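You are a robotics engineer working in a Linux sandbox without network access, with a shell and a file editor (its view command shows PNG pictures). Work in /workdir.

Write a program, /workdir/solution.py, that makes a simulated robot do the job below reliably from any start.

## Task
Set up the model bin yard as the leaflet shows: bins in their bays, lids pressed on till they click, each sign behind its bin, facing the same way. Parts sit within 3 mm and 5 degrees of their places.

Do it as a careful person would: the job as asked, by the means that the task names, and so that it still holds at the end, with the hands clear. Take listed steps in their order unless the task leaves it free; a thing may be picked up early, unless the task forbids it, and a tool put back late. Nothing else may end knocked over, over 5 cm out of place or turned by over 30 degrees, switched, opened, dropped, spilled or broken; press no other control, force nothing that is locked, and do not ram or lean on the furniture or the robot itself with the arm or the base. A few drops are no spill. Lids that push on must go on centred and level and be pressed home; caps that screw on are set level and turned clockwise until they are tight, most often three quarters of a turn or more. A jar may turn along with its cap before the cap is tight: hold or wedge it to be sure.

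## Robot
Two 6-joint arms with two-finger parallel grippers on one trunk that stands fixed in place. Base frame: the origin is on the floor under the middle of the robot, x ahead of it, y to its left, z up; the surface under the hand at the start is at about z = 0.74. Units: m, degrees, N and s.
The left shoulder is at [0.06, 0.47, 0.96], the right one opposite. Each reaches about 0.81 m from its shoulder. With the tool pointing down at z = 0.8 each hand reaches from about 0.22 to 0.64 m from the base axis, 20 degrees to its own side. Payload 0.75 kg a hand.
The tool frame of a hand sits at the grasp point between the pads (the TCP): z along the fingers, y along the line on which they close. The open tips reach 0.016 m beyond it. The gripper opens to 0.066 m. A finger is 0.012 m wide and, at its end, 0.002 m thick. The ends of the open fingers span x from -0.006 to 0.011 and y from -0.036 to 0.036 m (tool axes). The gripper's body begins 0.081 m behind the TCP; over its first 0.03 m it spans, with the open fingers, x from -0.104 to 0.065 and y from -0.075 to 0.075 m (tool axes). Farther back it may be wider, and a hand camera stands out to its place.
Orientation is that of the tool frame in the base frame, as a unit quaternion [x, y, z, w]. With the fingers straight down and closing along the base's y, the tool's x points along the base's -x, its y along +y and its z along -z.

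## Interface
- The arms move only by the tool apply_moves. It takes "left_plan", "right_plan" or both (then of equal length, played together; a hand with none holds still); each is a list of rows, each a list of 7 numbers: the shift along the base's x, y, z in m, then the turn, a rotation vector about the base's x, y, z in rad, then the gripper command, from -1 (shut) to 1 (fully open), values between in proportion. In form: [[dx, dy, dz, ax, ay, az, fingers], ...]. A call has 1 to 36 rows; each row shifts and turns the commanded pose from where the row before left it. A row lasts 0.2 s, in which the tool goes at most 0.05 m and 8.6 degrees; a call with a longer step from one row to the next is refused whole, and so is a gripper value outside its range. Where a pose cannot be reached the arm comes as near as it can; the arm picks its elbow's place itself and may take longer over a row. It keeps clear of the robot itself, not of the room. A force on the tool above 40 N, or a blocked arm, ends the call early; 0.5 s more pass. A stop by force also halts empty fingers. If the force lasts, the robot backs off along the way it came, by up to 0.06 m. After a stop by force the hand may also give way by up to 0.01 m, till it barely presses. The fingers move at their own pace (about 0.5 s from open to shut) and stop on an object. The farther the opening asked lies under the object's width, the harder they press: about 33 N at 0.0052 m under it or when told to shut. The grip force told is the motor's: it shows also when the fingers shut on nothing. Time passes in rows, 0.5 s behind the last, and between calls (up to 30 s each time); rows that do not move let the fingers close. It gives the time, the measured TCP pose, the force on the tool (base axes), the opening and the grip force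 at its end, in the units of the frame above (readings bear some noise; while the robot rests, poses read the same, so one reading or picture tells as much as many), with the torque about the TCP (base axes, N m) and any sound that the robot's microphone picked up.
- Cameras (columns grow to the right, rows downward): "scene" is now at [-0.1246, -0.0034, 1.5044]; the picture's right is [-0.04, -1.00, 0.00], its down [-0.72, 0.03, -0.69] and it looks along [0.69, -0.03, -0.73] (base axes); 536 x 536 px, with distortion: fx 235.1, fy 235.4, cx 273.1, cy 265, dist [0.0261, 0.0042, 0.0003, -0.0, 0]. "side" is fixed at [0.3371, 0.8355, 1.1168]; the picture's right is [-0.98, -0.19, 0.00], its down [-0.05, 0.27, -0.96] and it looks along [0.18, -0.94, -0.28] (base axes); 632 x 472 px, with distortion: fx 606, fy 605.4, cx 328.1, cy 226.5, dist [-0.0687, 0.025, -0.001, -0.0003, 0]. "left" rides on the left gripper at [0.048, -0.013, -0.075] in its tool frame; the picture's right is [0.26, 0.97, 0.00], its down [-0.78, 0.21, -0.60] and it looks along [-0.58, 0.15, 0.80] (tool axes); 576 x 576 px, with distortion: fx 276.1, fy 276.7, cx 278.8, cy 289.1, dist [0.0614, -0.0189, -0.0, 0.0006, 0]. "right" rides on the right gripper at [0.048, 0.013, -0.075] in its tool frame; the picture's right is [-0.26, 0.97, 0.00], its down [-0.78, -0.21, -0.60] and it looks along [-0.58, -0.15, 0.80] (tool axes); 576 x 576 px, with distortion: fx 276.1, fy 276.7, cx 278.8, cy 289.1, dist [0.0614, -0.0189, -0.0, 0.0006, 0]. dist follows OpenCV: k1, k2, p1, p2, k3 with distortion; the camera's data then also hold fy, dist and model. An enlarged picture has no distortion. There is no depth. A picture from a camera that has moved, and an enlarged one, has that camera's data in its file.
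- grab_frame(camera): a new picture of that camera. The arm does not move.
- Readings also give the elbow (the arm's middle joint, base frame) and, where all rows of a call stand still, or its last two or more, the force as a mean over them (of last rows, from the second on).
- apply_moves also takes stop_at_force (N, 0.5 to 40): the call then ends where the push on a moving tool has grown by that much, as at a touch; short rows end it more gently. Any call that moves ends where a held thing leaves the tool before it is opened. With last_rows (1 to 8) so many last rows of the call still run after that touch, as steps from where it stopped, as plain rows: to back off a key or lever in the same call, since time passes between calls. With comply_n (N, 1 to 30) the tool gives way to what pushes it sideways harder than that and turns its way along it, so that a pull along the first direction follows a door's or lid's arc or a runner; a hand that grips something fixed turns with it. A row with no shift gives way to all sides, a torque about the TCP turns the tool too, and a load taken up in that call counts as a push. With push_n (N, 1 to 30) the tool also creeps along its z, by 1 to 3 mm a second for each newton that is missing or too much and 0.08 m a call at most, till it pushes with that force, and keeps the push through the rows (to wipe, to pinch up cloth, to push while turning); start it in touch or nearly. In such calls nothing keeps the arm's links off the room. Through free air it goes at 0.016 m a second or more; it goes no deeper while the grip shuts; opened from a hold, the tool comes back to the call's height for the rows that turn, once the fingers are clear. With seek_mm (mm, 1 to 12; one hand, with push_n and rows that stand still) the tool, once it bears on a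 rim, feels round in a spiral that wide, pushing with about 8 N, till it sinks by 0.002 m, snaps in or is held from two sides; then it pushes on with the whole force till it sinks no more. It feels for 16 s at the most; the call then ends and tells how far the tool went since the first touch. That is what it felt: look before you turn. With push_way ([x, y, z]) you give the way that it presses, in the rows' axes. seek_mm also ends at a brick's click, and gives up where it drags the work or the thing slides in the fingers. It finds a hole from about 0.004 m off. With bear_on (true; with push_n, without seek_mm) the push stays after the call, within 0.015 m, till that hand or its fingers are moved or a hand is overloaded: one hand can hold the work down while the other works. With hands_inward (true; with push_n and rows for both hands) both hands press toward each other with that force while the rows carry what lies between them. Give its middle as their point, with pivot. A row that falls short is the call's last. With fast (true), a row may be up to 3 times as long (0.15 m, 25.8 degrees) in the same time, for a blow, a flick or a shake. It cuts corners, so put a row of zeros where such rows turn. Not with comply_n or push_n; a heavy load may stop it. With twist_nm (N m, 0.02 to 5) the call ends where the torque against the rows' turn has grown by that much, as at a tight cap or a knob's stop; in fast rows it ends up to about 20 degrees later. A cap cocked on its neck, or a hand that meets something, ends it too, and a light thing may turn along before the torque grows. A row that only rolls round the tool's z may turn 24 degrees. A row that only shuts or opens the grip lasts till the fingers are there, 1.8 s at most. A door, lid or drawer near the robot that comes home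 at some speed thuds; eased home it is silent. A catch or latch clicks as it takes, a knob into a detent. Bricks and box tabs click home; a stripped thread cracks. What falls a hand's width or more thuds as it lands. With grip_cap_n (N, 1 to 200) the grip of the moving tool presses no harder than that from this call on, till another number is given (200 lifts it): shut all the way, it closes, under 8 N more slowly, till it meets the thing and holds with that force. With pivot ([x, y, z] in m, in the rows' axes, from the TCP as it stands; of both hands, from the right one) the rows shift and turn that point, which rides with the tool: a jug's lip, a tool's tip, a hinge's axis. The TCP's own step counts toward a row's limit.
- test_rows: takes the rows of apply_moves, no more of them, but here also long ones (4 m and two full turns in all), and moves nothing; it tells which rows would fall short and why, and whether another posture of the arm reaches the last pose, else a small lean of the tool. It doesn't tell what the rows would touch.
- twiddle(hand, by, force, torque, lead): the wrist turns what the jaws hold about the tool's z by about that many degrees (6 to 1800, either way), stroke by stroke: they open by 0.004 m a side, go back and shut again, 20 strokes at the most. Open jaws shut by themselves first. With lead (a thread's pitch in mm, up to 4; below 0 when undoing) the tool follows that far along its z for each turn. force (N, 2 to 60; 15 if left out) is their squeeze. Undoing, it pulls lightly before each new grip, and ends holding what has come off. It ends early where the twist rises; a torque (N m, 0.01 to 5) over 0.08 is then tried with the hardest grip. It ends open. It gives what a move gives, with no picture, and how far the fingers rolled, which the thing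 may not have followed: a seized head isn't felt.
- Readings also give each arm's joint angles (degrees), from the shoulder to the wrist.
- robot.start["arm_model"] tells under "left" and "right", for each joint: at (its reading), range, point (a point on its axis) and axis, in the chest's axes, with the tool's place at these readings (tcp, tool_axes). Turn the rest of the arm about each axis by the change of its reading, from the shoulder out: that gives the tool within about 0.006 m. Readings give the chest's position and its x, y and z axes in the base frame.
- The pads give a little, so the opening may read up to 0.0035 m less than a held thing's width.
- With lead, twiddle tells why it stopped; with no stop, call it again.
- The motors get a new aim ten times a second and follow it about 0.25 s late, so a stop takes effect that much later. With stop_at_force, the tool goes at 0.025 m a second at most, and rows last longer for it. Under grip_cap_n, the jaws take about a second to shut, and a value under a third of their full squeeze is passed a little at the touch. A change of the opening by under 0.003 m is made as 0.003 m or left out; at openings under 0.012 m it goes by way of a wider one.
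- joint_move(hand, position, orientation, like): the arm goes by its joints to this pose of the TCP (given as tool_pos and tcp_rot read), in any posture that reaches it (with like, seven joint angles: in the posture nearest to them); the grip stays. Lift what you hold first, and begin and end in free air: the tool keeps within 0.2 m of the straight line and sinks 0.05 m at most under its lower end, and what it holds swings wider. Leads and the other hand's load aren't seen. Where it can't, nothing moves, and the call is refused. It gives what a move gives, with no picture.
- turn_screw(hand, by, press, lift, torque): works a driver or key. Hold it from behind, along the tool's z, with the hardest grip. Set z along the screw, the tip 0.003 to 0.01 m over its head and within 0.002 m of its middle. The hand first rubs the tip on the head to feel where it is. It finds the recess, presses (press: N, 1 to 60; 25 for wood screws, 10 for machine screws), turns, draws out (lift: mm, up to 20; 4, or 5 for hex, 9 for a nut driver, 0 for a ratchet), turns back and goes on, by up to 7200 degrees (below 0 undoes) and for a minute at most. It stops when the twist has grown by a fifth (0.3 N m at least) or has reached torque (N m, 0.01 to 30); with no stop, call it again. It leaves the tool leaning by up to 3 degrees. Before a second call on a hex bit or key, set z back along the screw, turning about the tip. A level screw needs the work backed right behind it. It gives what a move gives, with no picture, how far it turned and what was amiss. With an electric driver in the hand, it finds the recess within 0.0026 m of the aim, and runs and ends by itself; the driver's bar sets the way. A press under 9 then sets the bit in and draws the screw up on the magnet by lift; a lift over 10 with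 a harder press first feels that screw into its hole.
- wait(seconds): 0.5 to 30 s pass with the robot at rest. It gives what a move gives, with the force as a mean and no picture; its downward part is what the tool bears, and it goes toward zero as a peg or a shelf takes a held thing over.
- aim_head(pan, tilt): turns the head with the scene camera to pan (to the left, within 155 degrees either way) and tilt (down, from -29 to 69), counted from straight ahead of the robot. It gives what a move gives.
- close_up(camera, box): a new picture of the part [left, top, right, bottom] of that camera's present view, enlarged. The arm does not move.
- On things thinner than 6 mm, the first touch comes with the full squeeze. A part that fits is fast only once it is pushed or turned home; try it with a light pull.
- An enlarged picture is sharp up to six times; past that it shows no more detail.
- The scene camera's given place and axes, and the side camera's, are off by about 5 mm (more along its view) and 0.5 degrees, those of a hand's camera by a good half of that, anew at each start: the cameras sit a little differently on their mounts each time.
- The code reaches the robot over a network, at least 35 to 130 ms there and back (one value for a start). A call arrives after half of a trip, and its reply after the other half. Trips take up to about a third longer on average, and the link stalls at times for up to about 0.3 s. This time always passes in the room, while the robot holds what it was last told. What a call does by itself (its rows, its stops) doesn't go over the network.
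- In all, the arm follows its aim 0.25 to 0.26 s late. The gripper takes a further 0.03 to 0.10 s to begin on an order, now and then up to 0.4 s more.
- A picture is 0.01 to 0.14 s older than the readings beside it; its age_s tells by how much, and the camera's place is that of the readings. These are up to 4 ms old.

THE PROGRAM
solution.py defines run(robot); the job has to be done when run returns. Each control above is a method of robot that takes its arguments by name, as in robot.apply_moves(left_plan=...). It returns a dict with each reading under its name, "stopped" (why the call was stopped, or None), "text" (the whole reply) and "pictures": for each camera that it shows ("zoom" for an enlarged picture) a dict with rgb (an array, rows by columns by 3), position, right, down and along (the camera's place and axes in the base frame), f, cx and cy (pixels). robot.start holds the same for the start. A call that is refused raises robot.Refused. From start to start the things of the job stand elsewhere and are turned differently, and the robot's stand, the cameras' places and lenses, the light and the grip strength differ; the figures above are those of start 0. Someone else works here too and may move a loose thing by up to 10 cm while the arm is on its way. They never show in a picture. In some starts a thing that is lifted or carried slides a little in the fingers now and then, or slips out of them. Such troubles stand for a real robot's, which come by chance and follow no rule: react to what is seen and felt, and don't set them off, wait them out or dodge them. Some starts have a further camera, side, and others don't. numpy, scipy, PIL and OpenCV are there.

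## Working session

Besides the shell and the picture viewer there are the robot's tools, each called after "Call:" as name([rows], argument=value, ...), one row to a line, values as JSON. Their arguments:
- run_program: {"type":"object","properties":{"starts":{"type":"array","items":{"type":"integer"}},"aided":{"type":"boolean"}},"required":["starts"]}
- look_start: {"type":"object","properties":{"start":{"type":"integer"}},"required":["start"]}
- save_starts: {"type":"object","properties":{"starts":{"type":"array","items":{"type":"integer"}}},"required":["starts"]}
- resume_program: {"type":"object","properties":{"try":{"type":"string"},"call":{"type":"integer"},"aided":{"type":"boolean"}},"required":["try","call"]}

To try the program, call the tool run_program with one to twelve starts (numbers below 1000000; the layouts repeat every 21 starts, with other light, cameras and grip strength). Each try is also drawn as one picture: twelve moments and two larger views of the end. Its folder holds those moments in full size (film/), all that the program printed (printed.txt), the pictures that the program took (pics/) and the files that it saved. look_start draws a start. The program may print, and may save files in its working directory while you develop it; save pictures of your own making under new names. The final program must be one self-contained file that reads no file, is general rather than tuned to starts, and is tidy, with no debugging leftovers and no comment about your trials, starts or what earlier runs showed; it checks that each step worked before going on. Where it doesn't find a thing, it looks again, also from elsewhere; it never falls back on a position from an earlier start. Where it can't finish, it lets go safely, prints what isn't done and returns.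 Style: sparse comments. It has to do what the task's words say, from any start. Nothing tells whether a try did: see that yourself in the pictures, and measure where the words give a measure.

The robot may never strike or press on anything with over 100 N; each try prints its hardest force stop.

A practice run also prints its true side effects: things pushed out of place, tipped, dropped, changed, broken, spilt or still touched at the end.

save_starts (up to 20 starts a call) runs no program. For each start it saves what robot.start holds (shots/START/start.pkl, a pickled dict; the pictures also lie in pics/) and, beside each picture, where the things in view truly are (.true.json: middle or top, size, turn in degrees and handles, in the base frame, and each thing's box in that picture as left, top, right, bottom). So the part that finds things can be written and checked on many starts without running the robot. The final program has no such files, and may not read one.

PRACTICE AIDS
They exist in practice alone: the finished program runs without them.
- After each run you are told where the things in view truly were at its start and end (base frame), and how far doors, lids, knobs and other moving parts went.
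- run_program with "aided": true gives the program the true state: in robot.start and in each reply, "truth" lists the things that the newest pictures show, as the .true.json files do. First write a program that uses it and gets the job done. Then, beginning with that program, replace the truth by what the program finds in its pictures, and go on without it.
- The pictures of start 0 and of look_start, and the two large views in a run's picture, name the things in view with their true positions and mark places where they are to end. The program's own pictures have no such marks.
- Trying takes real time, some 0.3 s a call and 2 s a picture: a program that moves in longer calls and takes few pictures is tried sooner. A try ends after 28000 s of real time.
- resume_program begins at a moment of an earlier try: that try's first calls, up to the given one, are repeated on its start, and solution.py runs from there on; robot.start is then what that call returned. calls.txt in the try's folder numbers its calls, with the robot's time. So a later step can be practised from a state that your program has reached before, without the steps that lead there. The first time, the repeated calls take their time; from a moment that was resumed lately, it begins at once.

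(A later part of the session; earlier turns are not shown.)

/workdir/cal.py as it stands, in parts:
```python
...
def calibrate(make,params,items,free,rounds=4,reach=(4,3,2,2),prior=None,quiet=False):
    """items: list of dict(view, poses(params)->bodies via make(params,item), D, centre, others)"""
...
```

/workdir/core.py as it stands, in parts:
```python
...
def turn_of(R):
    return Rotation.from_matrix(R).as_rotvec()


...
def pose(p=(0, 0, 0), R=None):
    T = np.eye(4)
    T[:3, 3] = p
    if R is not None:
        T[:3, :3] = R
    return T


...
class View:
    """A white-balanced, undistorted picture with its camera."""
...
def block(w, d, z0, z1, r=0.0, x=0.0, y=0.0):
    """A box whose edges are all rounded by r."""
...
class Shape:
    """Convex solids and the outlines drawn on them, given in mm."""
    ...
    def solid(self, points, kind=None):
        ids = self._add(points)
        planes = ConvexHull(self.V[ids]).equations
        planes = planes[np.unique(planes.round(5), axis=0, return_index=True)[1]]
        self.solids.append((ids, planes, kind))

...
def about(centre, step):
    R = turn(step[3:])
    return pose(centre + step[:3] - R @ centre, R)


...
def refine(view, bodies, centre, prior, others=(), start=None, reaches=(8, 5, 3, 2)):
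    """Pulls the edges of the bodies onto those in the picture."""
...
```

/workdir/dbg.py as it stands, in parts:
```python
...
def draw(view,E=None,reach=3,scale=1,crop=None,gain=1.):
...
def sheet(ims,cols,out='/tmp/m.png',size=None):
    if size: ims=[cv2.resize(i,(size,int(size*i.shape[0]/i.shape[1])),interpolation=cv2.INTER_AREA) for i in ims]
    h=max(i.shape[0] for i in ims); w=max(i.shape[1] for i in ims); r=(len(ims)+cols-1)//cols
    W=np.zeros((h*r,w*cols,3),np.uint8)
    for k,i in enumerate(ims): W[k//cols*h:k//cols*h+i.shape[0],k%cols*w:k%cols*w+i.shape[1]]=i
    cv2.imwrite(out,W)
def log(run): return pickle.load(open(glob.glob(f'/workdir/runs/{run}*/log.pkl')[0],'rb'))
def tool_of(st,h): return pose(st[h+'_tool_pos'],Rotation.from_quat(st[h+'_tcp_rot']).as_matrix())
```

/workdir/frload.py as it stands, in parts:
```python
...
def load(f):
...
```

```bash
cd /workdir && cat src/c_fit.py && cat dbg.py cal.py t/calfinger.py explib.py kin.py truthlib.py
```

```text
# ---------------------------------------------------------------- fitting shapes to pictures

class Fit:
    """The rigid move D that lays some bodies on a picture, and how well they then lie on it."""

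    def __init__(self, D, share=0.0, count=0, information=None, centre=None):
        self.D, self.share, self.count, self.centre = D, share, count, centre
        self.information = np.zeros((6, 6)) if information is None else information

    def good(self, share=0.55, count=25):
        return self.share >= share and self.count >= count


def about(centre, step):
    R = turn(step[3:])
    return pose(centre + step[:3] - R @ centre, R)


def spread(shift, rise, lean, yaw):
    """Covariance of a pose from its uncertainties in mm and degrees."""
    return np.diag(np.square([shift * MM, shift * MM, rise * MM, lean * DEG, lean * DEG, yaw * DEG]))


def refine(view, bodies, centre, prior, others=(), start=None, reaches=(8, 5, 3, 2)):
    """Pulls the edges of the bodies onto those in the picture."""
    D = np.eye(4) if start is None else start
    stiffness = np.linalg.inv(prior)
    fit = Fit(D)
    for reach in reaches:
        edges = Edges(view, [(shape, D @ T) for shape, T in bodies], others)
        if edges.count < 8:
            return Fit(D)
        offset, trust = edges.match(view, reach)
        here = at(D, centre)
        J = edges.slopes(view, here)
        so_far = np.r_[here - centre, turn_of(D[:3, :3])]
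        # points on one edge err together
        _, which, many = np.unique(np.c_[edges.body, edges.a, edges.b], axis=0, return_inverse=True, return_counts=True)
        trust = trust / (0.25 + 0.04 * many[which.ravel()])
        step = np.zeros(6)
        for width in np.geomspace(reach, max(0.7, reach / 4), 6):
            w = trust / (1 + ((offset - J @ step) / width) ** 2) ** 2
            information = J.T @ (J * w[:, None])
            step = np.linalg.solve(information + stiffness, J.T @ (w * offset) - stiffness @ so_far)
        D = about(here, step) @ D
        hit = (np.abs(offset - J @ step) < 1.2) & (trust > 0)
        fit = Fit(D, hit.mean(), int(hit.sum()), information, at(D, centre))
    return fit


def slide(view, bodies, centre, reach, others=(), rolls=(0,), depths=(1,), keep=2):
    """Rough matches by colour, from sliding the outlines over the picture."""
    eye = view.T[:3, 3]
    edges = Edges(view, bodies, others, spacing=8)
    if edges.count < 8:
        return []
    kinds = np.where(edges.kind == 'light', 'pale', edges.kind)
    use = np.flatnonzero([kind in TINTS or kind in ('pale', 'finger') for kind in kinds])
    if len(use) < 6:
        return []
    use = use[np.linspace(0, len(use) - 1, min(len(use), 140)).astype(int)]
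    stride = max(2.0, reach / 14)
    grid = np.arange(-reach, reach + 0.1, stride)
    shifts = np.array(list(itertools.product(grid, grid)))
    sight = (centre - eye) / norm(centre - eye)
    middle = view.project(centre)[0]
    turns = [turn(np.cross(sight, view.ray(middle + s) / norm(view.ray(middle + s)))) for s in shifts]
    turns = np.array(turns)
    found = []
    for roll, far in itertools.product(rolls, depths):
        D = about(centre, np.r_[(far - 1) * (centre - eye), roll * sight])
        uv = view.project(eye + np.einsum('sij,pj->spi', turns, at(D, edges.P[use]) - eye))[0]
        score = np.zeros(len(shifts))
        for kind in set(kinds[use]):
            k = kinds[use] == kind
            out = edges.out[use][k] * (1 + stride)
            score += (read(view.tint(kind), uv[:, k] - out) - read(view.tint(kind), uv[:, k] + out)).sum(1)
        score *= 1 - 0.15 * (shifts ** 2).sum(1) / reach ** 2
        for i in np.argsort(-score)[:12]:
            found.append((score[i] / len(use), shifts[i], pose(eye - turns[i] @ eye, turns[i]) @ D))
    best = []
    for item in sorted(found, key=lambda item: -item[0]):
        if len(best) < keep and all(norm(item[1] - other[1]) > 2.5 * stride for other in best):
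            best.append(item)
    return [D for _, _, D in best]


def locate(view, bodies, centre, prior, others=(), reach=30):
    """Like refine, but from a guess that may be off by so many pixels."""
    starts = [None] + slide(view, bodies, centre, reach, others, np.array([-4, 0, 4]) * DEG, (0.94, 1, 1.06))
    fits = [refine(view, bodies, centre, prior, others, D, (9, 6, 4, 3, 2)) for D in starts]
    return max(fits, key=lambda fit: fit.count * fit.share)
import sys; sys.path.insert(0,'/workdir')
from core import *
import pickle,glob
np.set_printoptions(precision=3,suppress=True,linewidth=180)
def draw(view,E=None,reach=3,scale=1,crop=None,gain=1.):
    im=np.clip(view.rgb[...,::-1]*gain*220/view.white,0,255).astype(np.uint8)
    im=cv2.resize(im,None,fx=scale,fy=scale,interpolation=cv2.INTER_CUBIC)
    for e in ([] if E is None else E if isinstance(E,list) else [E]):
        if not e.count: continue
        d,w=e.match(view,reach)
        for uv,o,di,wi in zip(e.uv,e.out,d,w):
            p=tuple(((uv+.5)*scale*16-8).astype(int))
            c=(255,0,255) if wi==0 else (0,255,0) if abs(di)<1 else (255,255,0)
            if wi>0: cv2.line(im,p,tuple(((uv+o*di+.5)*scale*16-8).astype(int)),c,1,cv2.LINE_AA,4)
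            cv2.circle(im,p,int(14*scale**.5),c,-1,cv2.LINE_AA,4)
    return im
def sheet(ims,cols,out='/tmp/m.png',size=None):
    if size: ims=[cv2.resize(i,(size,int(size*i.shape[0]/i.shape[1])),interpolation=cv2.INTER_AREA) for i in ims]
    h=max(i.shape[0] for i in ims); w=max(i.shape[1] for i in ims); r=(len(ims)+cols-1)//cols
    W=np.zeros((h*r,w*cols,3),np.uint8)
    for k,i in enumerate(ims): W[k//cols*h:k//cols*h+i.shape[0],k%cols*w:k%cols*w+i.shape[1]]=i
    cv2.imwrite(out,W)
def log(run): return pickle.load(open(glob.glob(f'/workdir/runs/{run}*/log.pkl')[0],'rb'))
def tool_of(st,h): return pose(st[h+'_tool_pos'],Rotation.from_quat(st[h+'_tcp_rot']).as_matrix())
from dbg import *
def calibrate(make,params,items,free,rounds=4,reach=(4,3,2,2),prior=None,quiet=False):
    """items: list of dict(view, poses(params)->bodies via make(params,item), D, centre, others)"""
    for r in range(rounds):
        A=np.zeros((len(free),)*2); b=np.zeros(len(free)); res=[]
        for it in items:
            bodies=make(params,it); v=it['view']
            pr=it.get('prior',spread(20,20,5,5))
            f=refine(v,bodies,it['centre'],pr,it.get('others',()),it['D'],(reach[r],)*2); it['D']=f.D; it['fit']=f
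            bs=[(s,f.D@T) for s,T in bodies]; E=Edges(v,bs,it.get('others',())); it['E']=E
            if E.count<8: continue
            d,w=E.match(v,reach[r]); w=w/(1+(d/(reach[r]/3))**2)**2
            J=E.slopes(v,at(f.D,it['centre'])); G=np.zeros((E.count,len(free)))
            for k,n in enumerate(free):
                p=dict(params); p[n]+=.01; b2=make(p,it)
                P=np.array([at(f.D@b2[i][1],b2[i][0].V[a]*(1-t)+b2[i][0].V[c]*t) for i,a,c,t in zip(E.body,E.a,E.b,E.t)])
                G[:,k]=((P-E.P)*J[:,:3]).sum(1)/.01
            H=J.T@(J*w[:,None])+np.linalg.inv(pr); X=J.T@(G*w[:,None])
            so=np.r_[at(f.D,it['centre'])-it['centre'],turn_of(f.D[:3,:3])]
            A+=G.T@(G*w[:,None])-X.T@np.linalg.solve(H,X); b+=G.T@(w*d)-X.T@np.linalg.solve(H,J.T@(w*d)-np.linalg.solve(pr,so))
            res.append(f.share)
        A+=np.eye(len(free))*.3
        s=np.linalg.solve(A,b)
        for n,x in zip(free,s): params[n]+=x
    sd=np.sqrt(np.diag(np.linalg.inv(A)))
    print({n:(round(float(params[n]),2),round(float(x),2)) for n,x in zip(free,sd)}); print(np.round(res,2))
    return params
def pic(f):
    import json; from PIL import Image
    d=json.load(open(f+'.json')); d['rgb']=np.array(Image.open(f+'.png').convert('RGB')); return d
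def find(l,name):
    from truthlib import truth
    for t in l['truth'] or []:
        if t['name']==name: return t
from cal import *
L=[l for l in log('008') if l['tag']=='finger']
def finger(p):
    s=Shape()
    s.solid([(x,y,16) for x in(p['x0'],p['x1']) for y in (p['y0'],p['t'])]+[(p['bx0'],p['by0'],-35),(p['bx1'],p['by1'],-35),(p['bx1'],p['bt'],-35),(p['bx0'],p['bt'],-35)],'finger')
    return s
def mirror(s):
    m=Shape(); m.solid(s.V*1000*[1,-1,1],'finger'); return m
P=dict(x0=-6,x1=6,y0=0,t=2,bx0=-10,bx1=20,by0=0,by1=0,bt=20)
ims=[]
for l in L:
    h=l['cam']; v=View(l['pic']); T=tool_of(l['state'],h); w=l['state'][h+'_gripper_width']
    s=finger(P); E=Edges(v,[(s,T@pose((0,w/2,0))),(mirror(s),T@pose((0,-w/2,0)))])
    ims.append(draw(v,E,6,gain=1.6))
sheet([ims[i] for i in(0,2,4,6,8,10)],3)
import numpy as np, pickle
from scipy.spatial.transform import Rotation as Rot
np.set_printoptions(precision=4,suppress=True,linewidth=160)
SH={'left':np.array([.06,.47,.96]),'right':np.array([.06,-.47,.96])}
def Rz(a): return Rot.from_euler('z',a,degrees=True).as_matrix()
def Ry(a): return Rot.from_euler('y',a,degrees=True).as_matrix()
def tool(az,tilt=0): return Rz(az)@Ry(180-tilt)
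class X:
    def __init__(s,robot):
        s.r=robot; s.last=robot.start; s.g={'left':1,'right':1}; s.log=[]
    def pose(s,h): return np.array(s.last[h+'_tool_pos']),Rot.from_quat(s.last[h+'_tcp_rot']).as_matrix()
    def rows(s,h,rows,**k):
        for i in range(0,len(rows),36):
            s.last=s.r.apply_moves(**{h+'_plan':[list(map(float,r)) for r in rows[i:i+36]]},**k)
            if s.last['stopped']: print('STOP',s.last['stopped']); break
        return s.last
    def rel(s,h,d,w=(0,0,0),step=.03,**k):
        d=np.array(d,float);w=np.array(w,float)
        n=max(1,int(np.ceil(max(np.linalg.norm(d)/step,np.linalg.norm(w)/.12))))
        return s.rows(h,[[*(d/n),*(w/n),s.g[h]]]*n,**k)
    def go(s,h,p,R=None,it=1,**k):
        for i in range(it):
            p0,R0=s.pose(h)
            w=Rot.from_matrix(R@R0.T).as_rotvec() if R is not None else np.zeros(3)
            s.rel(h,np.array(p)-p0,w,**k)
            p0,R0=s.pose(h)
            print(h,'err',(p0-p)*1000,np.degrees(Rot.from_matrix(R0@R.T).as_rotvec()) if R is not None else '',s.last[h+'_ft_force'])
    def grip(s,h,g,**k):
        s.g[h]=g; s.rows(h,[[0,0,0,0,0,0,g]],**k); print('grip',s.last[h+'_gripper_width'],s.last[h+'_grip_force'])
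    def pic(s,cam,box=None,tag=''):
        r=s.r.close_up(camera=cam,box=[float(b) for b in box]) if box is not None else s.r.grab_frame(camera=cam)
        p=list(r['pictures'].values())[0]
        s.log.append(dict(tag=tag,cam=cam,pic=p,truth=r.get('truth'),state={k:v for k,v in s.last.items() if k not in('pictures','text')}))
        return p
    def zoom(s,cam,P,size,full,tag=''):
        d=np.array(P)-full['position']; z=d@full['along']
        u=full['cx']+full['f']*(d@full['right'])/z; v=full['cy']+full['f']*(d@full['down'])/z
        r=max(full['f']*size/z/2,full['rgb'].shape[0]/12); H,W=full['rgb'].shape[:2]
        u=np.clip(u,r,W-r);v=np.clip(v,r,H-r)
        return s.pic(cam,[u-r,v-r,u+r,v+r],tag)
    def save(s): pickle.dump(s.log,open('log.pkl','wb'))
import numpy as np
from scipy.spatial.transform import Rotation as Rot
SH={'left':np.array([.06,.47,.9601]),'right':np.array([.06,-.47,.9601])}
def rz(a): c,s=np.cos(a),np.sin(a); return np.array([[c,-s,0],[s,c,0],[0,0,1.]])
def ry(a): c,s=np.cos(a),np.sin(a); return np.array([[c,0,s],[0,1.,0],[-s,0,c]])
def joints(st,h):
    j=np.radians(np.array(st[h+'_joint angles'])[[0,1,3,4,5,6]])
    return j*([-1,1,1,-1,1,-1] if h=='left' else 1)
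def fk(h,q,L=.1997):
    R=rz(q[0])@ry(q[1]); e=SH[h]+R@[.06,0,.3]; R=R@ry(q[2]); w=e+R[:,2]*.3
    R=R@rz(q[3])@ry(q[4])@rz(q[5]); return w+R[:,2]*L,R,e
def jac(h,q):
    p,R,e=fk(h,q); J=np.zeros((6,6))
    for i in range(6):
        d=q.copy(); d[i]+=1e-6; p1,R1,_=fk(h,d)
        J[:3,i]=(p1-p)/1e-6; J[3:,i]=Rot.from_matrix(R1@R.T).as_rotvec()/1e-6
    return J
def ik(h,p,R,q):
    q=q.copy()
    for i in range(20):
        p0,R0,_=fk(h,q); e=np.r_[p-p0,Rot.from_matrix(R@R0.T).as_rotvec()]
        if np.abs(e).max()<1e-7: break
        d=np.linalg.solve(jac(h,q),e); q+=d*min(1,.3/np.abs(d).max())
    return q
def fine(st,h):
    q0=joints(st,h); q=q0.copy(); P=np.array(st[h+'_tool_pos']); Q=Rot.from_quat(st[h+'_tcp_rot']).as_matrix(); E=np.array(st[h+'_elbow'])
    def res(q):
        p,R,e=fk(h,q); return np.r_[(p-P)/1e-4,(e-E)/1e-3,Rot.from_matrix(R@Q.T).as_rotvec()/.002,(q-q0)/.00175]
    r=res(q); J=np.array([(res(q+np.eye(6)[i]*1e-6)-r)/1e-6 for i in range(6)]).T
    q=q-np.linalg.lstsq(J,r,rcond=None)[0]
    return q,res(q)
import json,glob
def truth(i):
    T={}
    for k in (i,i+21):
        for f in glob.glob(f'/workdir/shots/{k}/pics/*.true.json'):
            for t in json.load(open(f))['things']: T.setdefault(t['name'],t)
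    return T
```

View /workdir/start0/pics/000_scene.png

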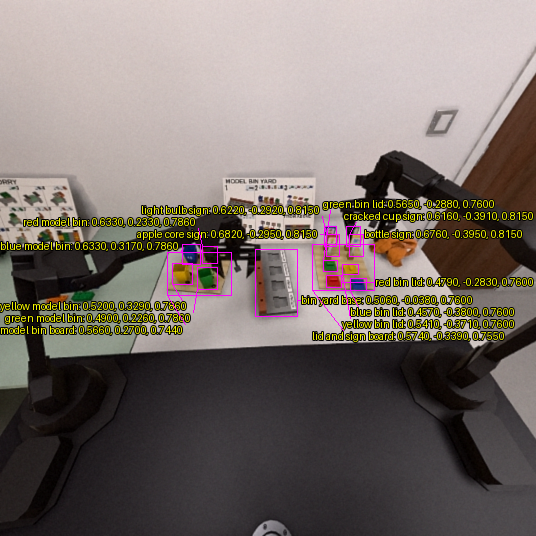

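```bash
cd /workdir && ./py t/calfinger.py && cat > /tmp/l.py <<'E'
from dbg import *
for r in ('005','006','008'):
    L=log(r)
    print(r,[(i,l['tag'],l['cam'],'z' if 'dist' not in l['pic'] else '') for i,l in enumerate(L)])
print(L[20]['truth'])
E
./py /tmp/l.py
```

```text
005 [(0, '', 'left', ''), (1, '', 'left', ''), (2, '', 'scene', 'z'), (3, '', 'left', ''), (4, '', 'left', ''), (5, '', 'scene', 'z'), (6, '', 'left', ''), (7, '', 'scene', '')]
006 [(0, 'bin', 'side', 'z'), (1, 'bin', 'side', 'z'), (2, 'bin', 'side', 'z'), (3, 'bin', 'side', 'z'), (4, 'base', 'side', 'z'), (5, 'sign', 'side', 'z'), (6, 'bin', 'left', ''), (7, 'bin', 'left', 'z'), (8, 'bin', 'left', ''), (9, 'bin', 'left', 'z'), (10, 'bin', 'left', ''), (11, 'bin', 'left', 'z'), (12, 'bin', 'left', ''), (13, 'bin', 'left', 'z'), (14, 'pre', 'left', ''), (15, 'pre', 'left', ''), (16, 'held', 'left', ''), (17, 'held', 'left', ''), (18, 'heldbin', 'side', 'z'), (19, 'heldbin', 'side', 'z'), (20, 'heldbin', 'side', 'z'), (21, 'held base', 'left', ''), (22, 'lid', 'right', ''), (23, 'lid', 'right', 'z'), (24, 'lid', 'right', ''), (25, 'lid', 'right', 'z'), (26, 'lid', 'right', ''), (27, 'lid', 'right', 'z'), (28, 'prelid', 'right', ''), (29, 'heldlid', 'right', ''), (30, 'heldlid', 'right', ''), (31, 'heldlid', 'side', 'z'), (32, 'heldlid', 'side', 'z'), (33, 'sign', 'right', ''), (34, 'sign', 'right', 'z'), (35, 'sign', 'right', ''), (36, 'sign', 'right', ''), (37, 'heldsign', 'right', ''), (38, 'heldsign', 'right', ''), (39, 'heldsign', 'right', 'z'), (40, 'heldsign', 'side', 'z'), (41, 'heldsign', 'side', 'z'), (42, 'base', 'right', ''), (43, 'base', 'right', '')]
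008 [(0, 'finger', 'left', ''), (1, 'finger', 'left', ''), (2, 'finger', 'left', ''), (3, 'finger', 'left', ''), (4, 'finger', 'left', ''), (5, 'finger', 'left', ''), (6, 'finger', 'right', ''), (7, 'finger', 'right', ''), (8, 'finger', 'right', ''), (9, 'finger', 'right', ''), (10, 'finger', 'right', ''), (11, 'finger', 'right', ''), (12, 'heldlid', 'right', ''), (13, 'heldlid', 'left', ''), (14, 'heldlid', 'left', 'z'), (15, 'heldlid', 'left', ''), (16, 'heldlid', 'left', 'z'), (17, 'heldlid', 'left', ''), (18, 'heldlid', 'left', 'z'), (19, 'heldlid', 'left', ''), (20, 'heldlid', 'left', 'z'), (21, 'heldsign', 'left', ''), (22, 'heldsign', 'left', 'z'), (23, 'heldsign', 'left', 'z'), (24, 'heldsign', 'left', ''), (25, 'heldsign', 'left', 'z'), (26, 'heldsign', 'left', 'z'), (27, 'heldsign', 'left', ''), (28, 'heldsign', 'left', 'z'), (29, 'heldsign', 'left', 'z'), (30, 'base', 'left', ''), (31, 'base', 'left', 'z'), (32, 'base', 'left', 'z'), (33, 'base', 'left', ''), (34, 'base', 'left', 'z'), (35, 'base', 'left', 'z'), (36, 'heldbin', 'right', ''), (37, 'heldbin', 'right', 'z'), (38, 'heldbin', 'right', ''), (39, 'heldbin', 'right', 'z'), (40, 'heldbin', 'right', ''), (41, 'heldbin', 'right', 'z'), (42, 'heldbin', 'right', ''), (43, 'heldbin', 'right', 'z')]
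[{'name': 'bin yard base', 'centre': [0.558, -0.085, 0.76], 'size': [0.336, 0.144, 0.04], 'yaw': -87.0, 'tilt': 0, 'foot_top_z': [0.74, 0.78]}, {'name': 'blue model bin', 'centre': [0.634, 0.297, 0.786], 'size': [0.052, 0.06, 0.076], 'yaw': 83.0, 'tilt': 0, 'foot_top_z': [0.748, 0.824]}, {'name': 'apple core sign', 'centre': [0.69, -0.352, 0.815], 'size': [0.046, 0.012, 0.13], 'yaw': -90.0, 'tilt': 0, 'foot_top_z': [0.75, 0.88]}, {'name': 'yellow model bin', 'centre': [0.542, 0.297, 0.786], 'size': [0.052, 0.06, 0.076], 'yaw': -176.0, 'tilt': 0, 'foot_top_z': [0.748, 0.824]}, {'name': 'cracked cup sign', 'centre': [0.63, -0.452, 0.815], 'size': [0.046, 0.012, 0.13], 'yaw': -90.0, 'tilt': 0, 'foot_top_z': [0.75, 0.88]}, {'name': 'red model bin', 'centre': [0.64, 0.184, 0.786], 'size': [0.052, 0.06, 0.076], 'yaw': -1.0, 'tilt': 0, 'foot_top_z': [0.748, 0.824]}, {'name': 'light bulb sign', 'centre': [0.63, -0.352, 0.815], 'size': [0.046, 0.012, 0.13], 'yaw': -90.0, 'tilt': 0, 'foot_top_z': [0.75, 0.88]}, {'name': 'green model bin', 'centre': [0.525, 0.204, 0.786], 'size': [0.052, 0.06, 0.076], 'yaw': 110.0, 'tilt': 0, 'foot_top_z': [0.748, 0.824]}, {'name': 'bottle sign', 'centre': [0.69, -0.452, 0.815], 'size': [0.046, 0.012, 0.13], 'yaw': -90.0, 'tilt': 0, 'foot_top_z': [0.75, 0.88]}, {'name': 'blue bin lid', 'centre': [0.469, -0.452, 0.76], 'size': [0.053, 0.055, 0.024], 'yaw': -120.0, 'tilt': 0, 'foot_top_z': [0.748, 0.772]}, {'name': 'yellow bin lid', 'centre': [0.573, -0.452, 0.76], 'size': [0.053, 0.055, 0.024], 'yaw': -90.0, 'tilt': 0, 'foot_top_z': [0.748, 0.772]}, {'name': 'red bin lid', 'centre': [0.363, 0.035, 0.943], 'size': [0.053, 0.055, 0.024], 'yaw': -10.0, 'tilt': 52, 'foot_top_z': [0.914, 0.973]}, {'name': 'green bin lid', 'centre': [0.56, -0.371, 0.76],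 'size': [0.053, 0.055, 0.024], 'yaw': -17.0, 'tilt': 0, 'foot_top_z': [0.748, 0.772]}, {'name': 'model bin board', 'centre': [0.591, 0.241, 0.744], 'size': [0.22, 0.22, 0.008], 'yaw': -96.0, 'tilt': 0, 'foot_top_z': [0.74, 0.748]}]
```

View /tmp/m.png

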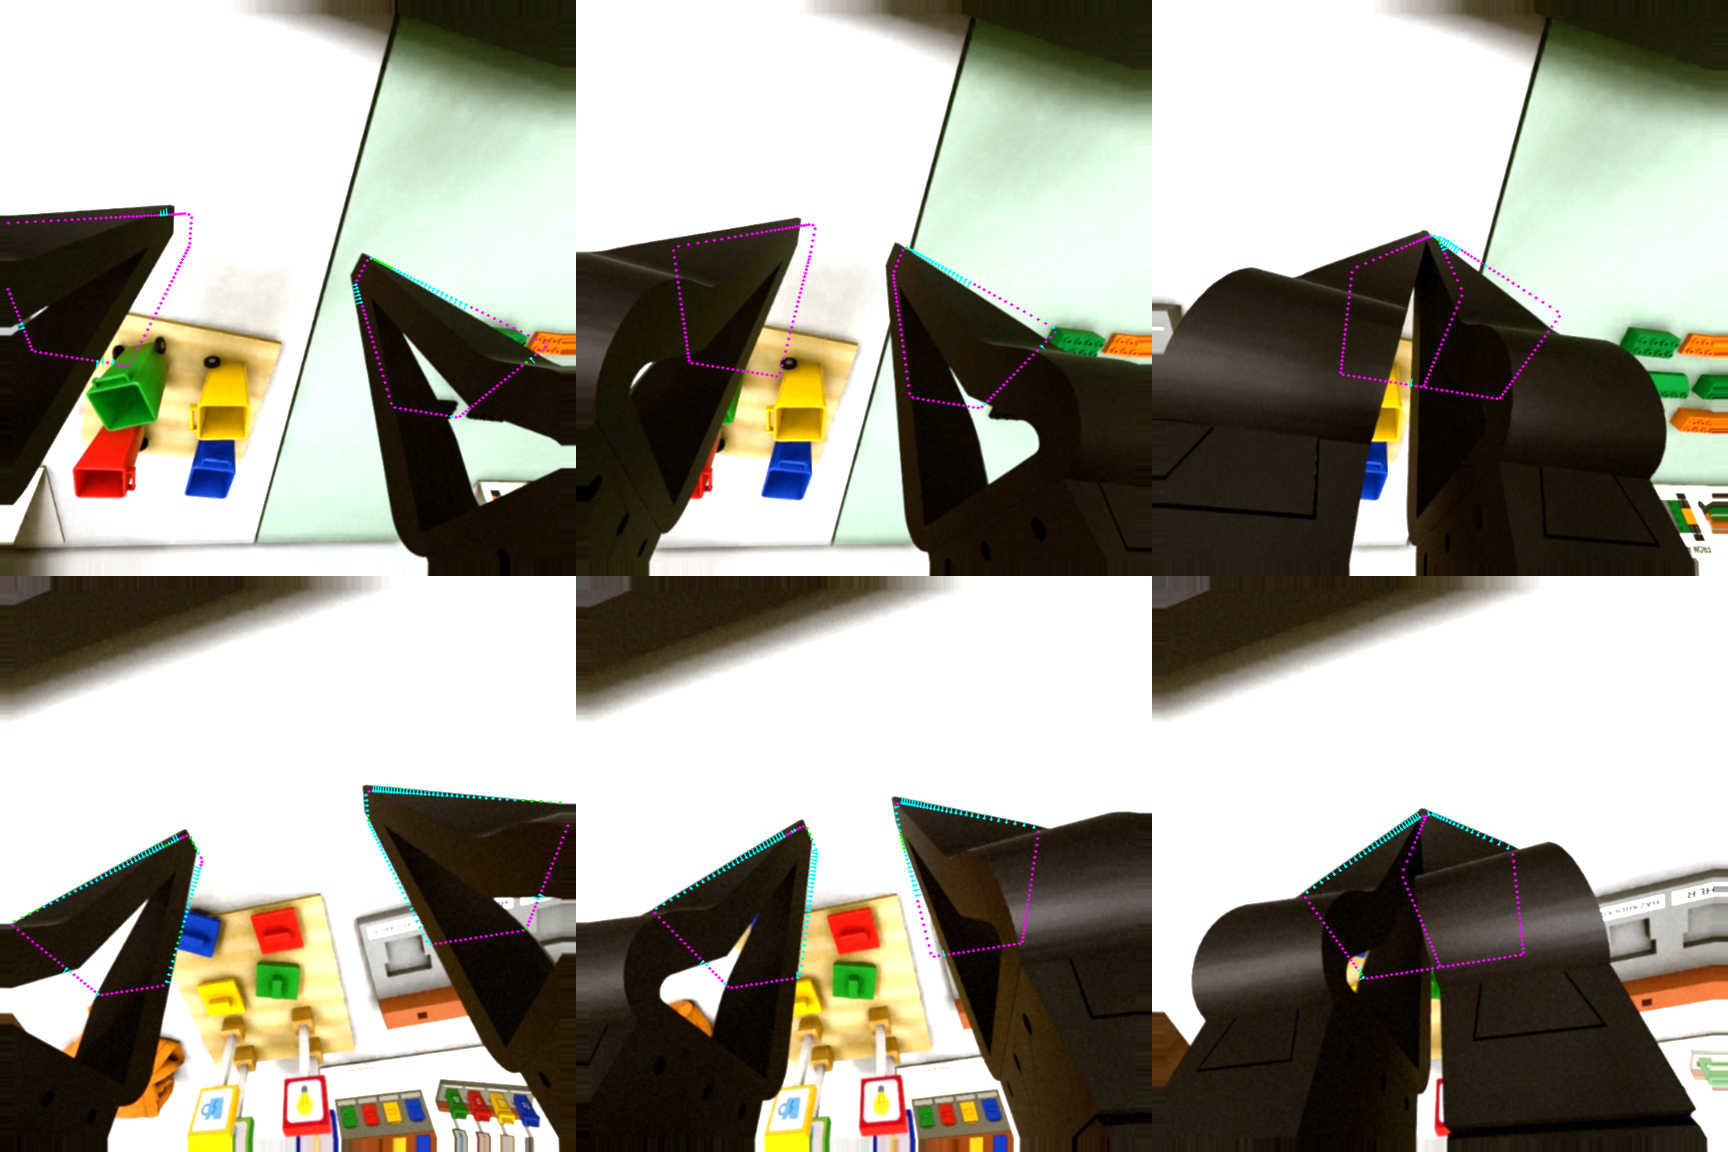

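```bash
cd /workdir && cat > t/calfinger.py <<'E'
from cal import *
L=[l for l in log('008') if l['tag']=='finger']
ims=[]
for l in (L[7],L[9]):
    v=View(l['pic']); im=np.clip((v.rgb[...,::-1]/255)**.45*300,0,255).astype(np.uint8)
    ims.append(cv2.resize(im[170:],None,fx=1.7,fy=1.7,interpolation=cv2.INTER_CUBIC))
    print(l['state']['right_gripper_width'])
sheet(ims,1)
E
./py t/calfinger.py
```

```text
0.0499
0.017
```

View /tmp/m.png

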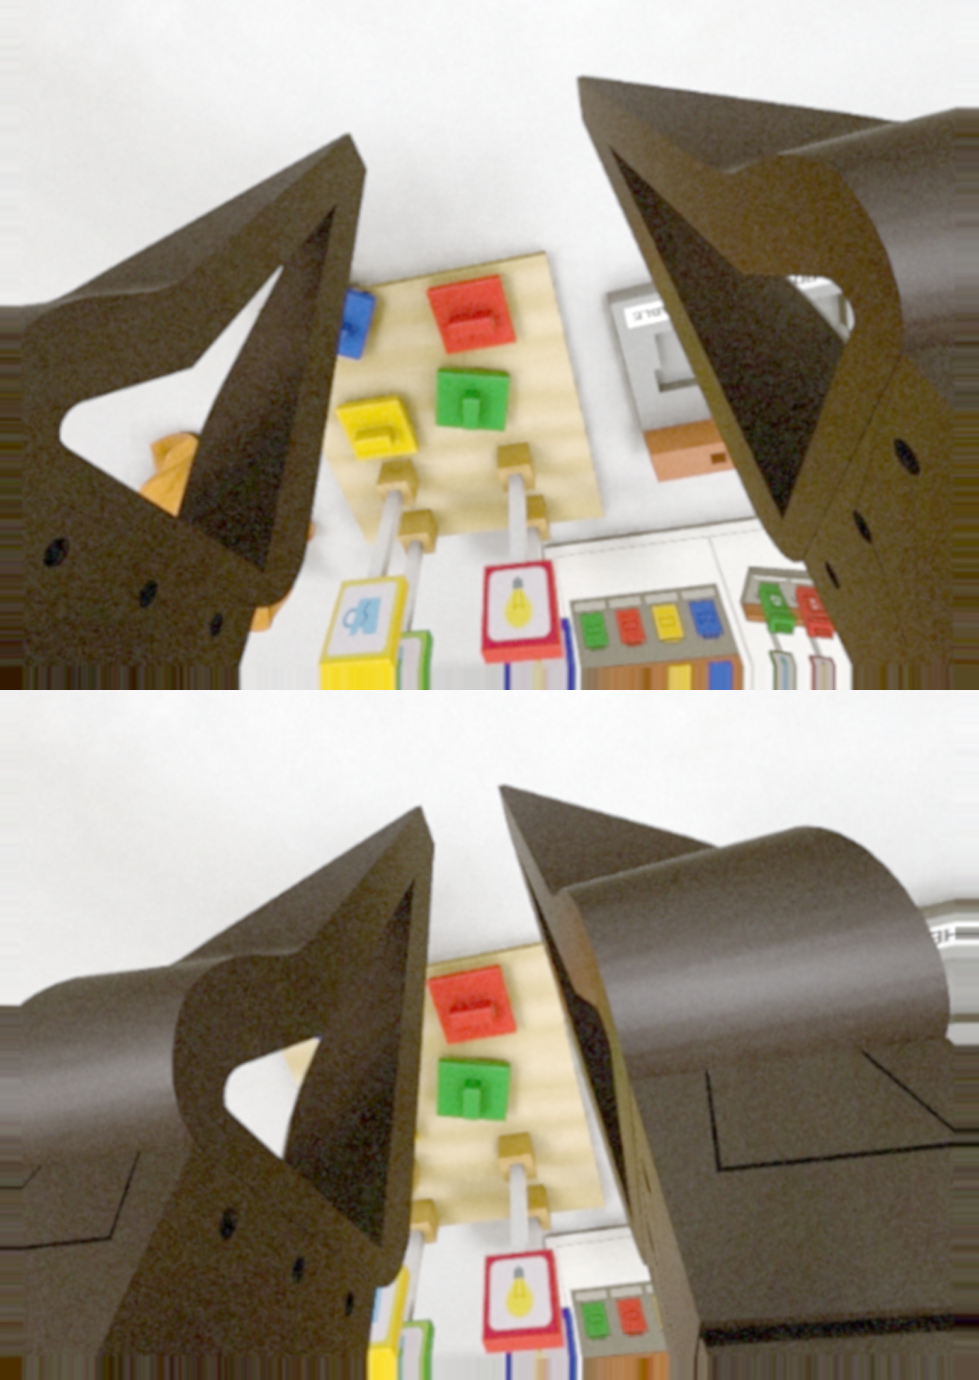

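```bash
cd /workdir && cat > t/calfinger.py <<'E'
from cal import *
L=[l for l in log('008') if l['tag']=='finger']
def finger(p,sg):
    s=Shape()
    s.solid(np.array([(p['x0'],0,p['z']),(p['x1'],0,p['z']),(p['x0'],p['t'],p['z']),(p['x1'],p['t'],p['z']),(p['cx'],p['cy'],-55),(p['dx'],0,-55),(p['ox'],p['oy'],-35),(-10,p['oy'],-35)])*[1,sg,1],'finger')
    s.solid(block(50,60,-85,p['kz'],12,x=p['kx']-25,y=sg*32))
    return s
def make(p,it):
    T=it['T'];w=it['w']+p['dw']*MM
    return [(finger(p,sg),T@pose((0,sg*w/2,0))) for sg in(1,-1)]
P=dict(x0=-6,x1=6,z=16,t=1,cx=-16,cy=0,dx=22,ox=20,oy=20,kx=32,kz=-27,dw=0)
items=[]
pr=np.diag(np.square([3*MM]*3+[.3*DEG]*3))
def item(pic,st,h,g):
    v=View(pic); T=tool_of(st,h)
    return dict(view=v,T=T,w=st[h+'_gripper_width'],centre=v.T[:3,3],D=np.eye(4),prior=pr,g=g,h=h)
for l in L: items.append(item(l['pic'],l['state'],l['cam'],l['cam']))
for i in range(0,14):
    s=pickle.load(open(f'shots/{i}/start.pkl','rb'))
    for h in('left','right'): items.append(item(s['pictures'][h],s,h,(i,h)))
for it in items:
    it['D']=refine(it['view'],make(P,it),it['centre'],pr,(),None,(30,22,16,10,6)).D
calibrate(make,P,items,['x0','x1','t','cx','ox','oy','dw','z'],5,(8,6,4,3,2))
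for it in items:
    Dt=inv(it['T'])@it['D']@it['T']; c=at(inv(it['T']),it['centre']); it['d']=np.r_[(at(Dt,c)-c)/MM,turn_of(Dt[:3,:3])/DEG]
for it in items[:12]: print(it['h'],it['w'],it['d'].round(2))
d=np.array([it['d'] for it in items[12:]]); print(d.mean(0),d.std(0))
sheet([draw(items[i]['view'],items[i]['E'],3,gain=1.6) for i in(0,2,4,7,9,13)],3)
E
./py t/calfinger.py
```

```text
{'x0': (-1.11, 0.45), 'x1': (7.59, 0.44), 't': (-5.82, 0.1), 'cx': (-24.21, 0.47), 'ox': (19.7, 0.44), 'oy': (15.77, 0.42), 'dw': (11.28, 0.21), 'z': (15.95, 0.26)}
[0.8  0.64 0.48 0.52 0.52 0.79 0.65 0.52 0.56 0.51 0.26 0.64 0.7  0.78 0.66 0.7  0.7  0.65 0.68 0.69 0.64 0.72 0.71 0.64 0.68 0.68 0.71 0.63 0.64 0.78 0.73 0.68 0.64 0.65 0.68
 0.72 0.76 0.63 0.68 0.66]
left 0.0659 [ 0.04 -5.17 -3.95 -0.24  0.16  0.27]
left 0.0499 [ 0.04 -5.64 -4.28 -0.46 -0.08  0.12]
left 0.033 [ 0.27 -4.65 -4.31  0.08 -0.17  0.26]
left 0.017 [-0.31 -4.28 -3.69  0.39 -0.11 -0.01]
left 0.0 [-1.88 -4.96 -0.96  0.45 -0.14 -0.12]
left 0.0656 [ 0.06 -5.57 -4.05 -0.29  0.14  0.15]
right 0.0659 [-0.93  0.59  1.42  0.56  0.03  0.42]
right 0.0499 [-0.75  0.05  1.25  0.32 -0.03  0.27]
right 0.033 [-0.64 -0.69  1.24 -0.04 -0.09  0.2 ]
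right 0.017 [-0.28 -1.22  0.39 -0.26 -0.2   0.21]
right 0.0 [-0.49 -1.59 -0.33 -0.   -0.17  0.03]
right 0.0659 [-0.62  0.18  1.42  0.53  0.08  0.44]
[-0.006 -0.305 -0.773  0.001  0.014 -0.006] [2.681 2.017 3.043 0.443 0.201 0.242]
```

View /tmp/m.png

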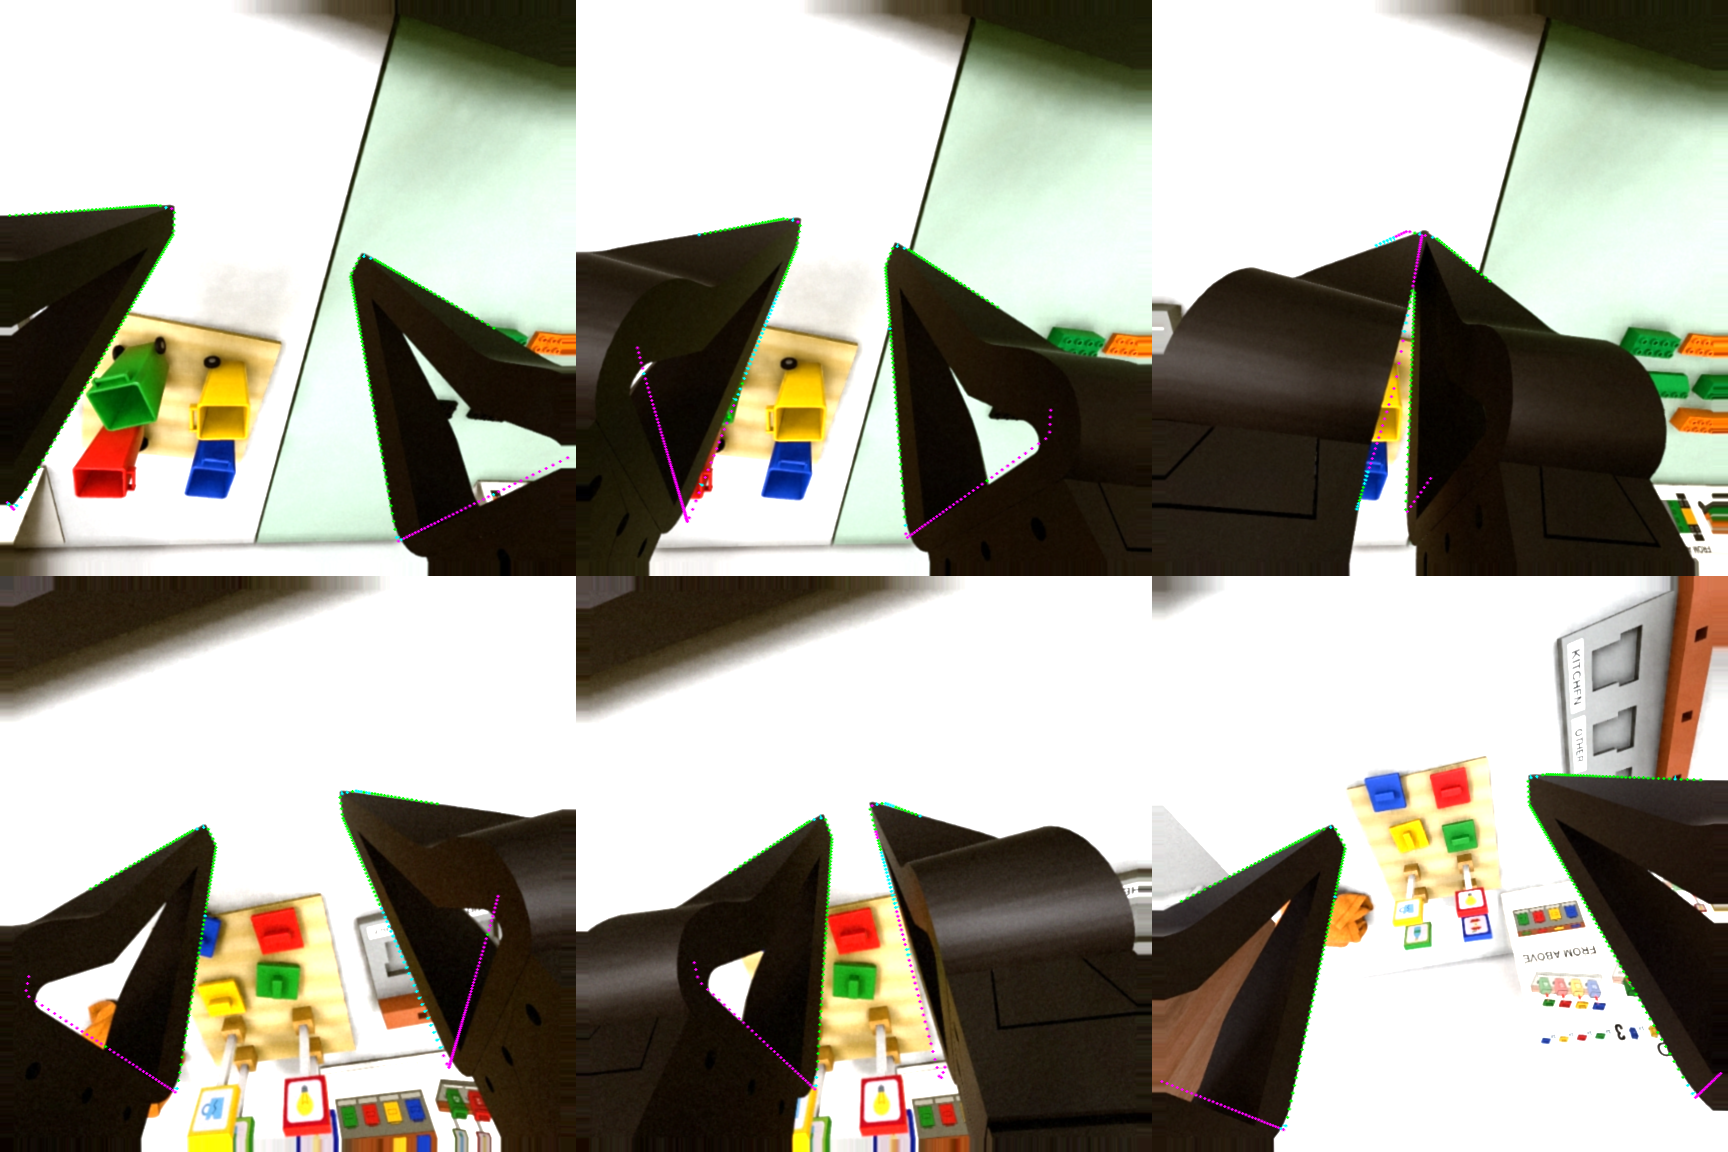

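```bash
cd /workdir && cat > t/calfinger.py <<'E'
from cal import *
L=[l for l in log('008') if l['tag']=='finger']
def finger(p,sg):
    s=Shape()
    A=(p['ax'],p['ay'],p['az']);B=(p['bx'],p['by'],p['bz']);C=(p['cx'],p['cy'],-55);O=(p['ox'],p['oy'],-35);A2=(p['ax'],p['ay']+p['t'],p['az'])
    s.solid(np.array([A,A2,B,C,(22,4,-55),O,(-10,p['oy'],-35)])*[1,sg,1],'finger')
    s.solid(block(50,60,-85,p['kz'],12,x=p['kx']-25,y=sg*36))
    return s
def make(p,it):
    T=it['T'];w=it['w']
    if it['g'] in('left','right'):
        T=T@about(at(inv(T),it['centre']),np.array([p[it['g']+str(k)]*(MM if k<3 else .1*DEG) for k in range(6)]))
    return [(finger(p,sg),T@pose((0,sg*w/2,0))) for sg in(1,-1)]
P=dict(ax=6,ay=0,az=16,bx=-5,by=0,bz=16,t=1,cx=-20,cy=3,ox=20,oy=21,kx=32,kz=-27)
G=[h+str(k) for h in('left','right') for k in range(6)]
P.update(dict(zip(G,[0,-5,-4,0,0,0,-.7,0,1,0,0,0])))
items=[]
pr=np.diag(np.square([3*MM]*3+[.3*DEG]*3))
def item(pic,st,h,g,pr):
    v=View(pic); T=tool_of(st,h)
    return dict(view=v,T=T,w=st[h+'_gripper_width'],centre=v.T[:3,3],D=np.eye(4),prior=pr,g=g,h=h)
for l in L: items.append(item(l['pic'],l['state'],l['cam'],l['cam'],pr*1e-6))
for i in range(0,20):
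    s=pickle.load(open(f'shots/{i}/start.pkl','rb'))
    for h in('left','right'): items.append(item(s['pictures'][h],s,h,(i,h),pr))
for it in items:
    it['D']=refine(it['view'],make(P,it),it['centre'],it['prior'],(),None,(30,22,16,10,6)).D
calibrate(make,P,items,['ax','ay','bx','by','cx','cy','ox','oy','az','bz','t']+G,7,(10,8,6,4,3,2,2))
for it in items:
    Dt=inv(it['T'])@it['D']@it['T']; c=at(inv(it['T']),it['centre']); it['d']=np.r_[(at(Dt,c)-c)/MM,turn_of(Dt[:3,:3])/DEG]
d=np.array([it['d'] for it in items[12:]]); print(d.mean(0),d.std(0)); print(d[2:4])
sheet([draw(items[i]['view'],items[i]['E'],3,gain=1.6)[150:] for i in(0,2,4,7,9,13)],3)
E
./py t/calfinger.py
```

```text
{'ax': (8.61, 0.4), 'ay': (0.02, 0.08), 'bx': (-1.17, 0.4), 'by': (-0.14, 0.05), 'cx': (-26.14, 0.41), 'cy': (6.63, 0.06), 'ox': (19.44, 0.4), 'oy': (22.78, 0.34), 'az': (16.69, 0.23), 'bz': (16.35, 0.18), 't': (1.56, 0.15), 'left0': (0.07, 0.39), 'left1': (-4.71, 0.11), 'left2': (-4.1, 0.12), 'left3': (-0.84, 0.51), 'left4': (1.54, 0.8), 'left5': (4.69, 0.51), 'right0': (-0.81, 0.4), 'right1': (0.35, 0.07), 'right2': (1.5, 0.14), 'right3': (5.09, 0.45), 'right4': (0.13, 0.9), 'right5': (4.27, 0.44)}
[0.81 0.61 0.77 0.76 0.03 0.79 0.63 0.76 0.76 0.63 0.42 0.45 0.7  0.78 0.67 0.68 0.69 0.65 0.67 0.68 0.63 0.72 0.71 0.62 0.69 0.69 0.71 0.64 0.74 0.79 0.73 0.69 0.63 0.63 0.68
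 0.72 0.78 0.63 0.68 0.65 0.73 0.65 0.69 0.62 0.75 0.65 0.69 0.63 0.62 0.73 0.67 0.74]
[ 0.236 -0.101 -0.634  0.     0.001 -0.015] [2.676 1.802 3.023 0.15  0.147 0.177]
[[-1.896  1.733  2.186  0.006  0.226  0.104]
 [ 0.362  0.308 -2.256 -0.031 -0.135 -0.01 ]]
```

View /tmp/m.png

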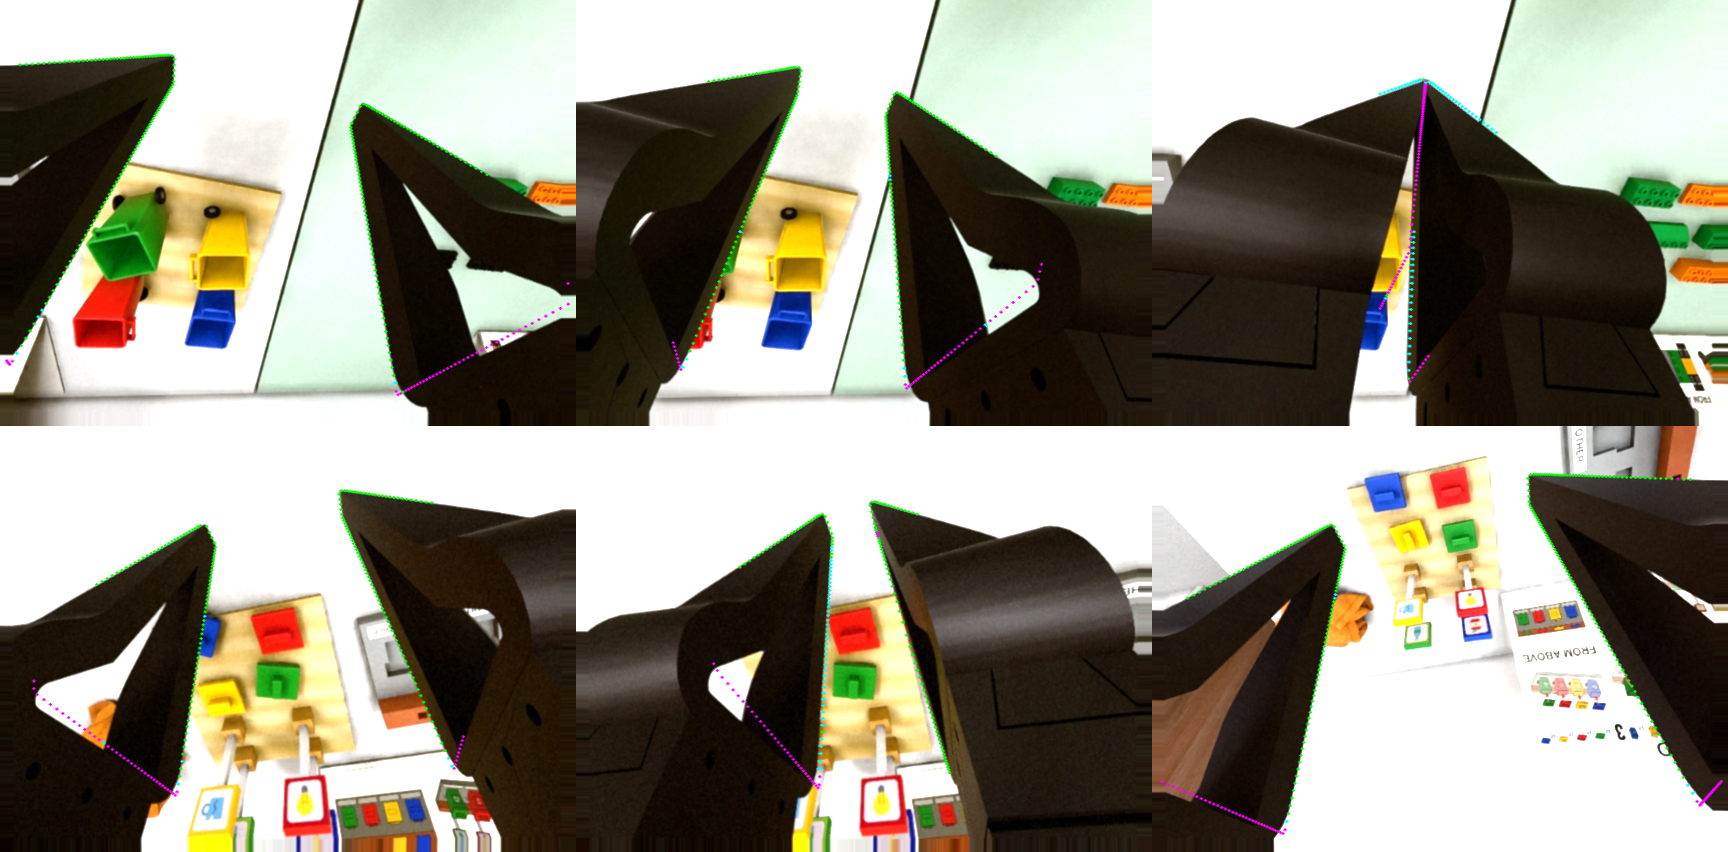

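```bash
cd /workdir && cat > /tmp/l.py <<'E'
from dbg import *
L=log('008')
sheet([draw(View(L[i]['pic'])) for i in (30,31,32,33,34,35)],3)
sheet([draw(View(L[i]['pic'])) for i in (37,39,41,43)]+[draw(View(log('006')[i]['pic'])) for i in (7,9,11,13)],4,'/tmp/m2.png',480)
E
./py /tmp/l.py
```

```text
(no output)
```

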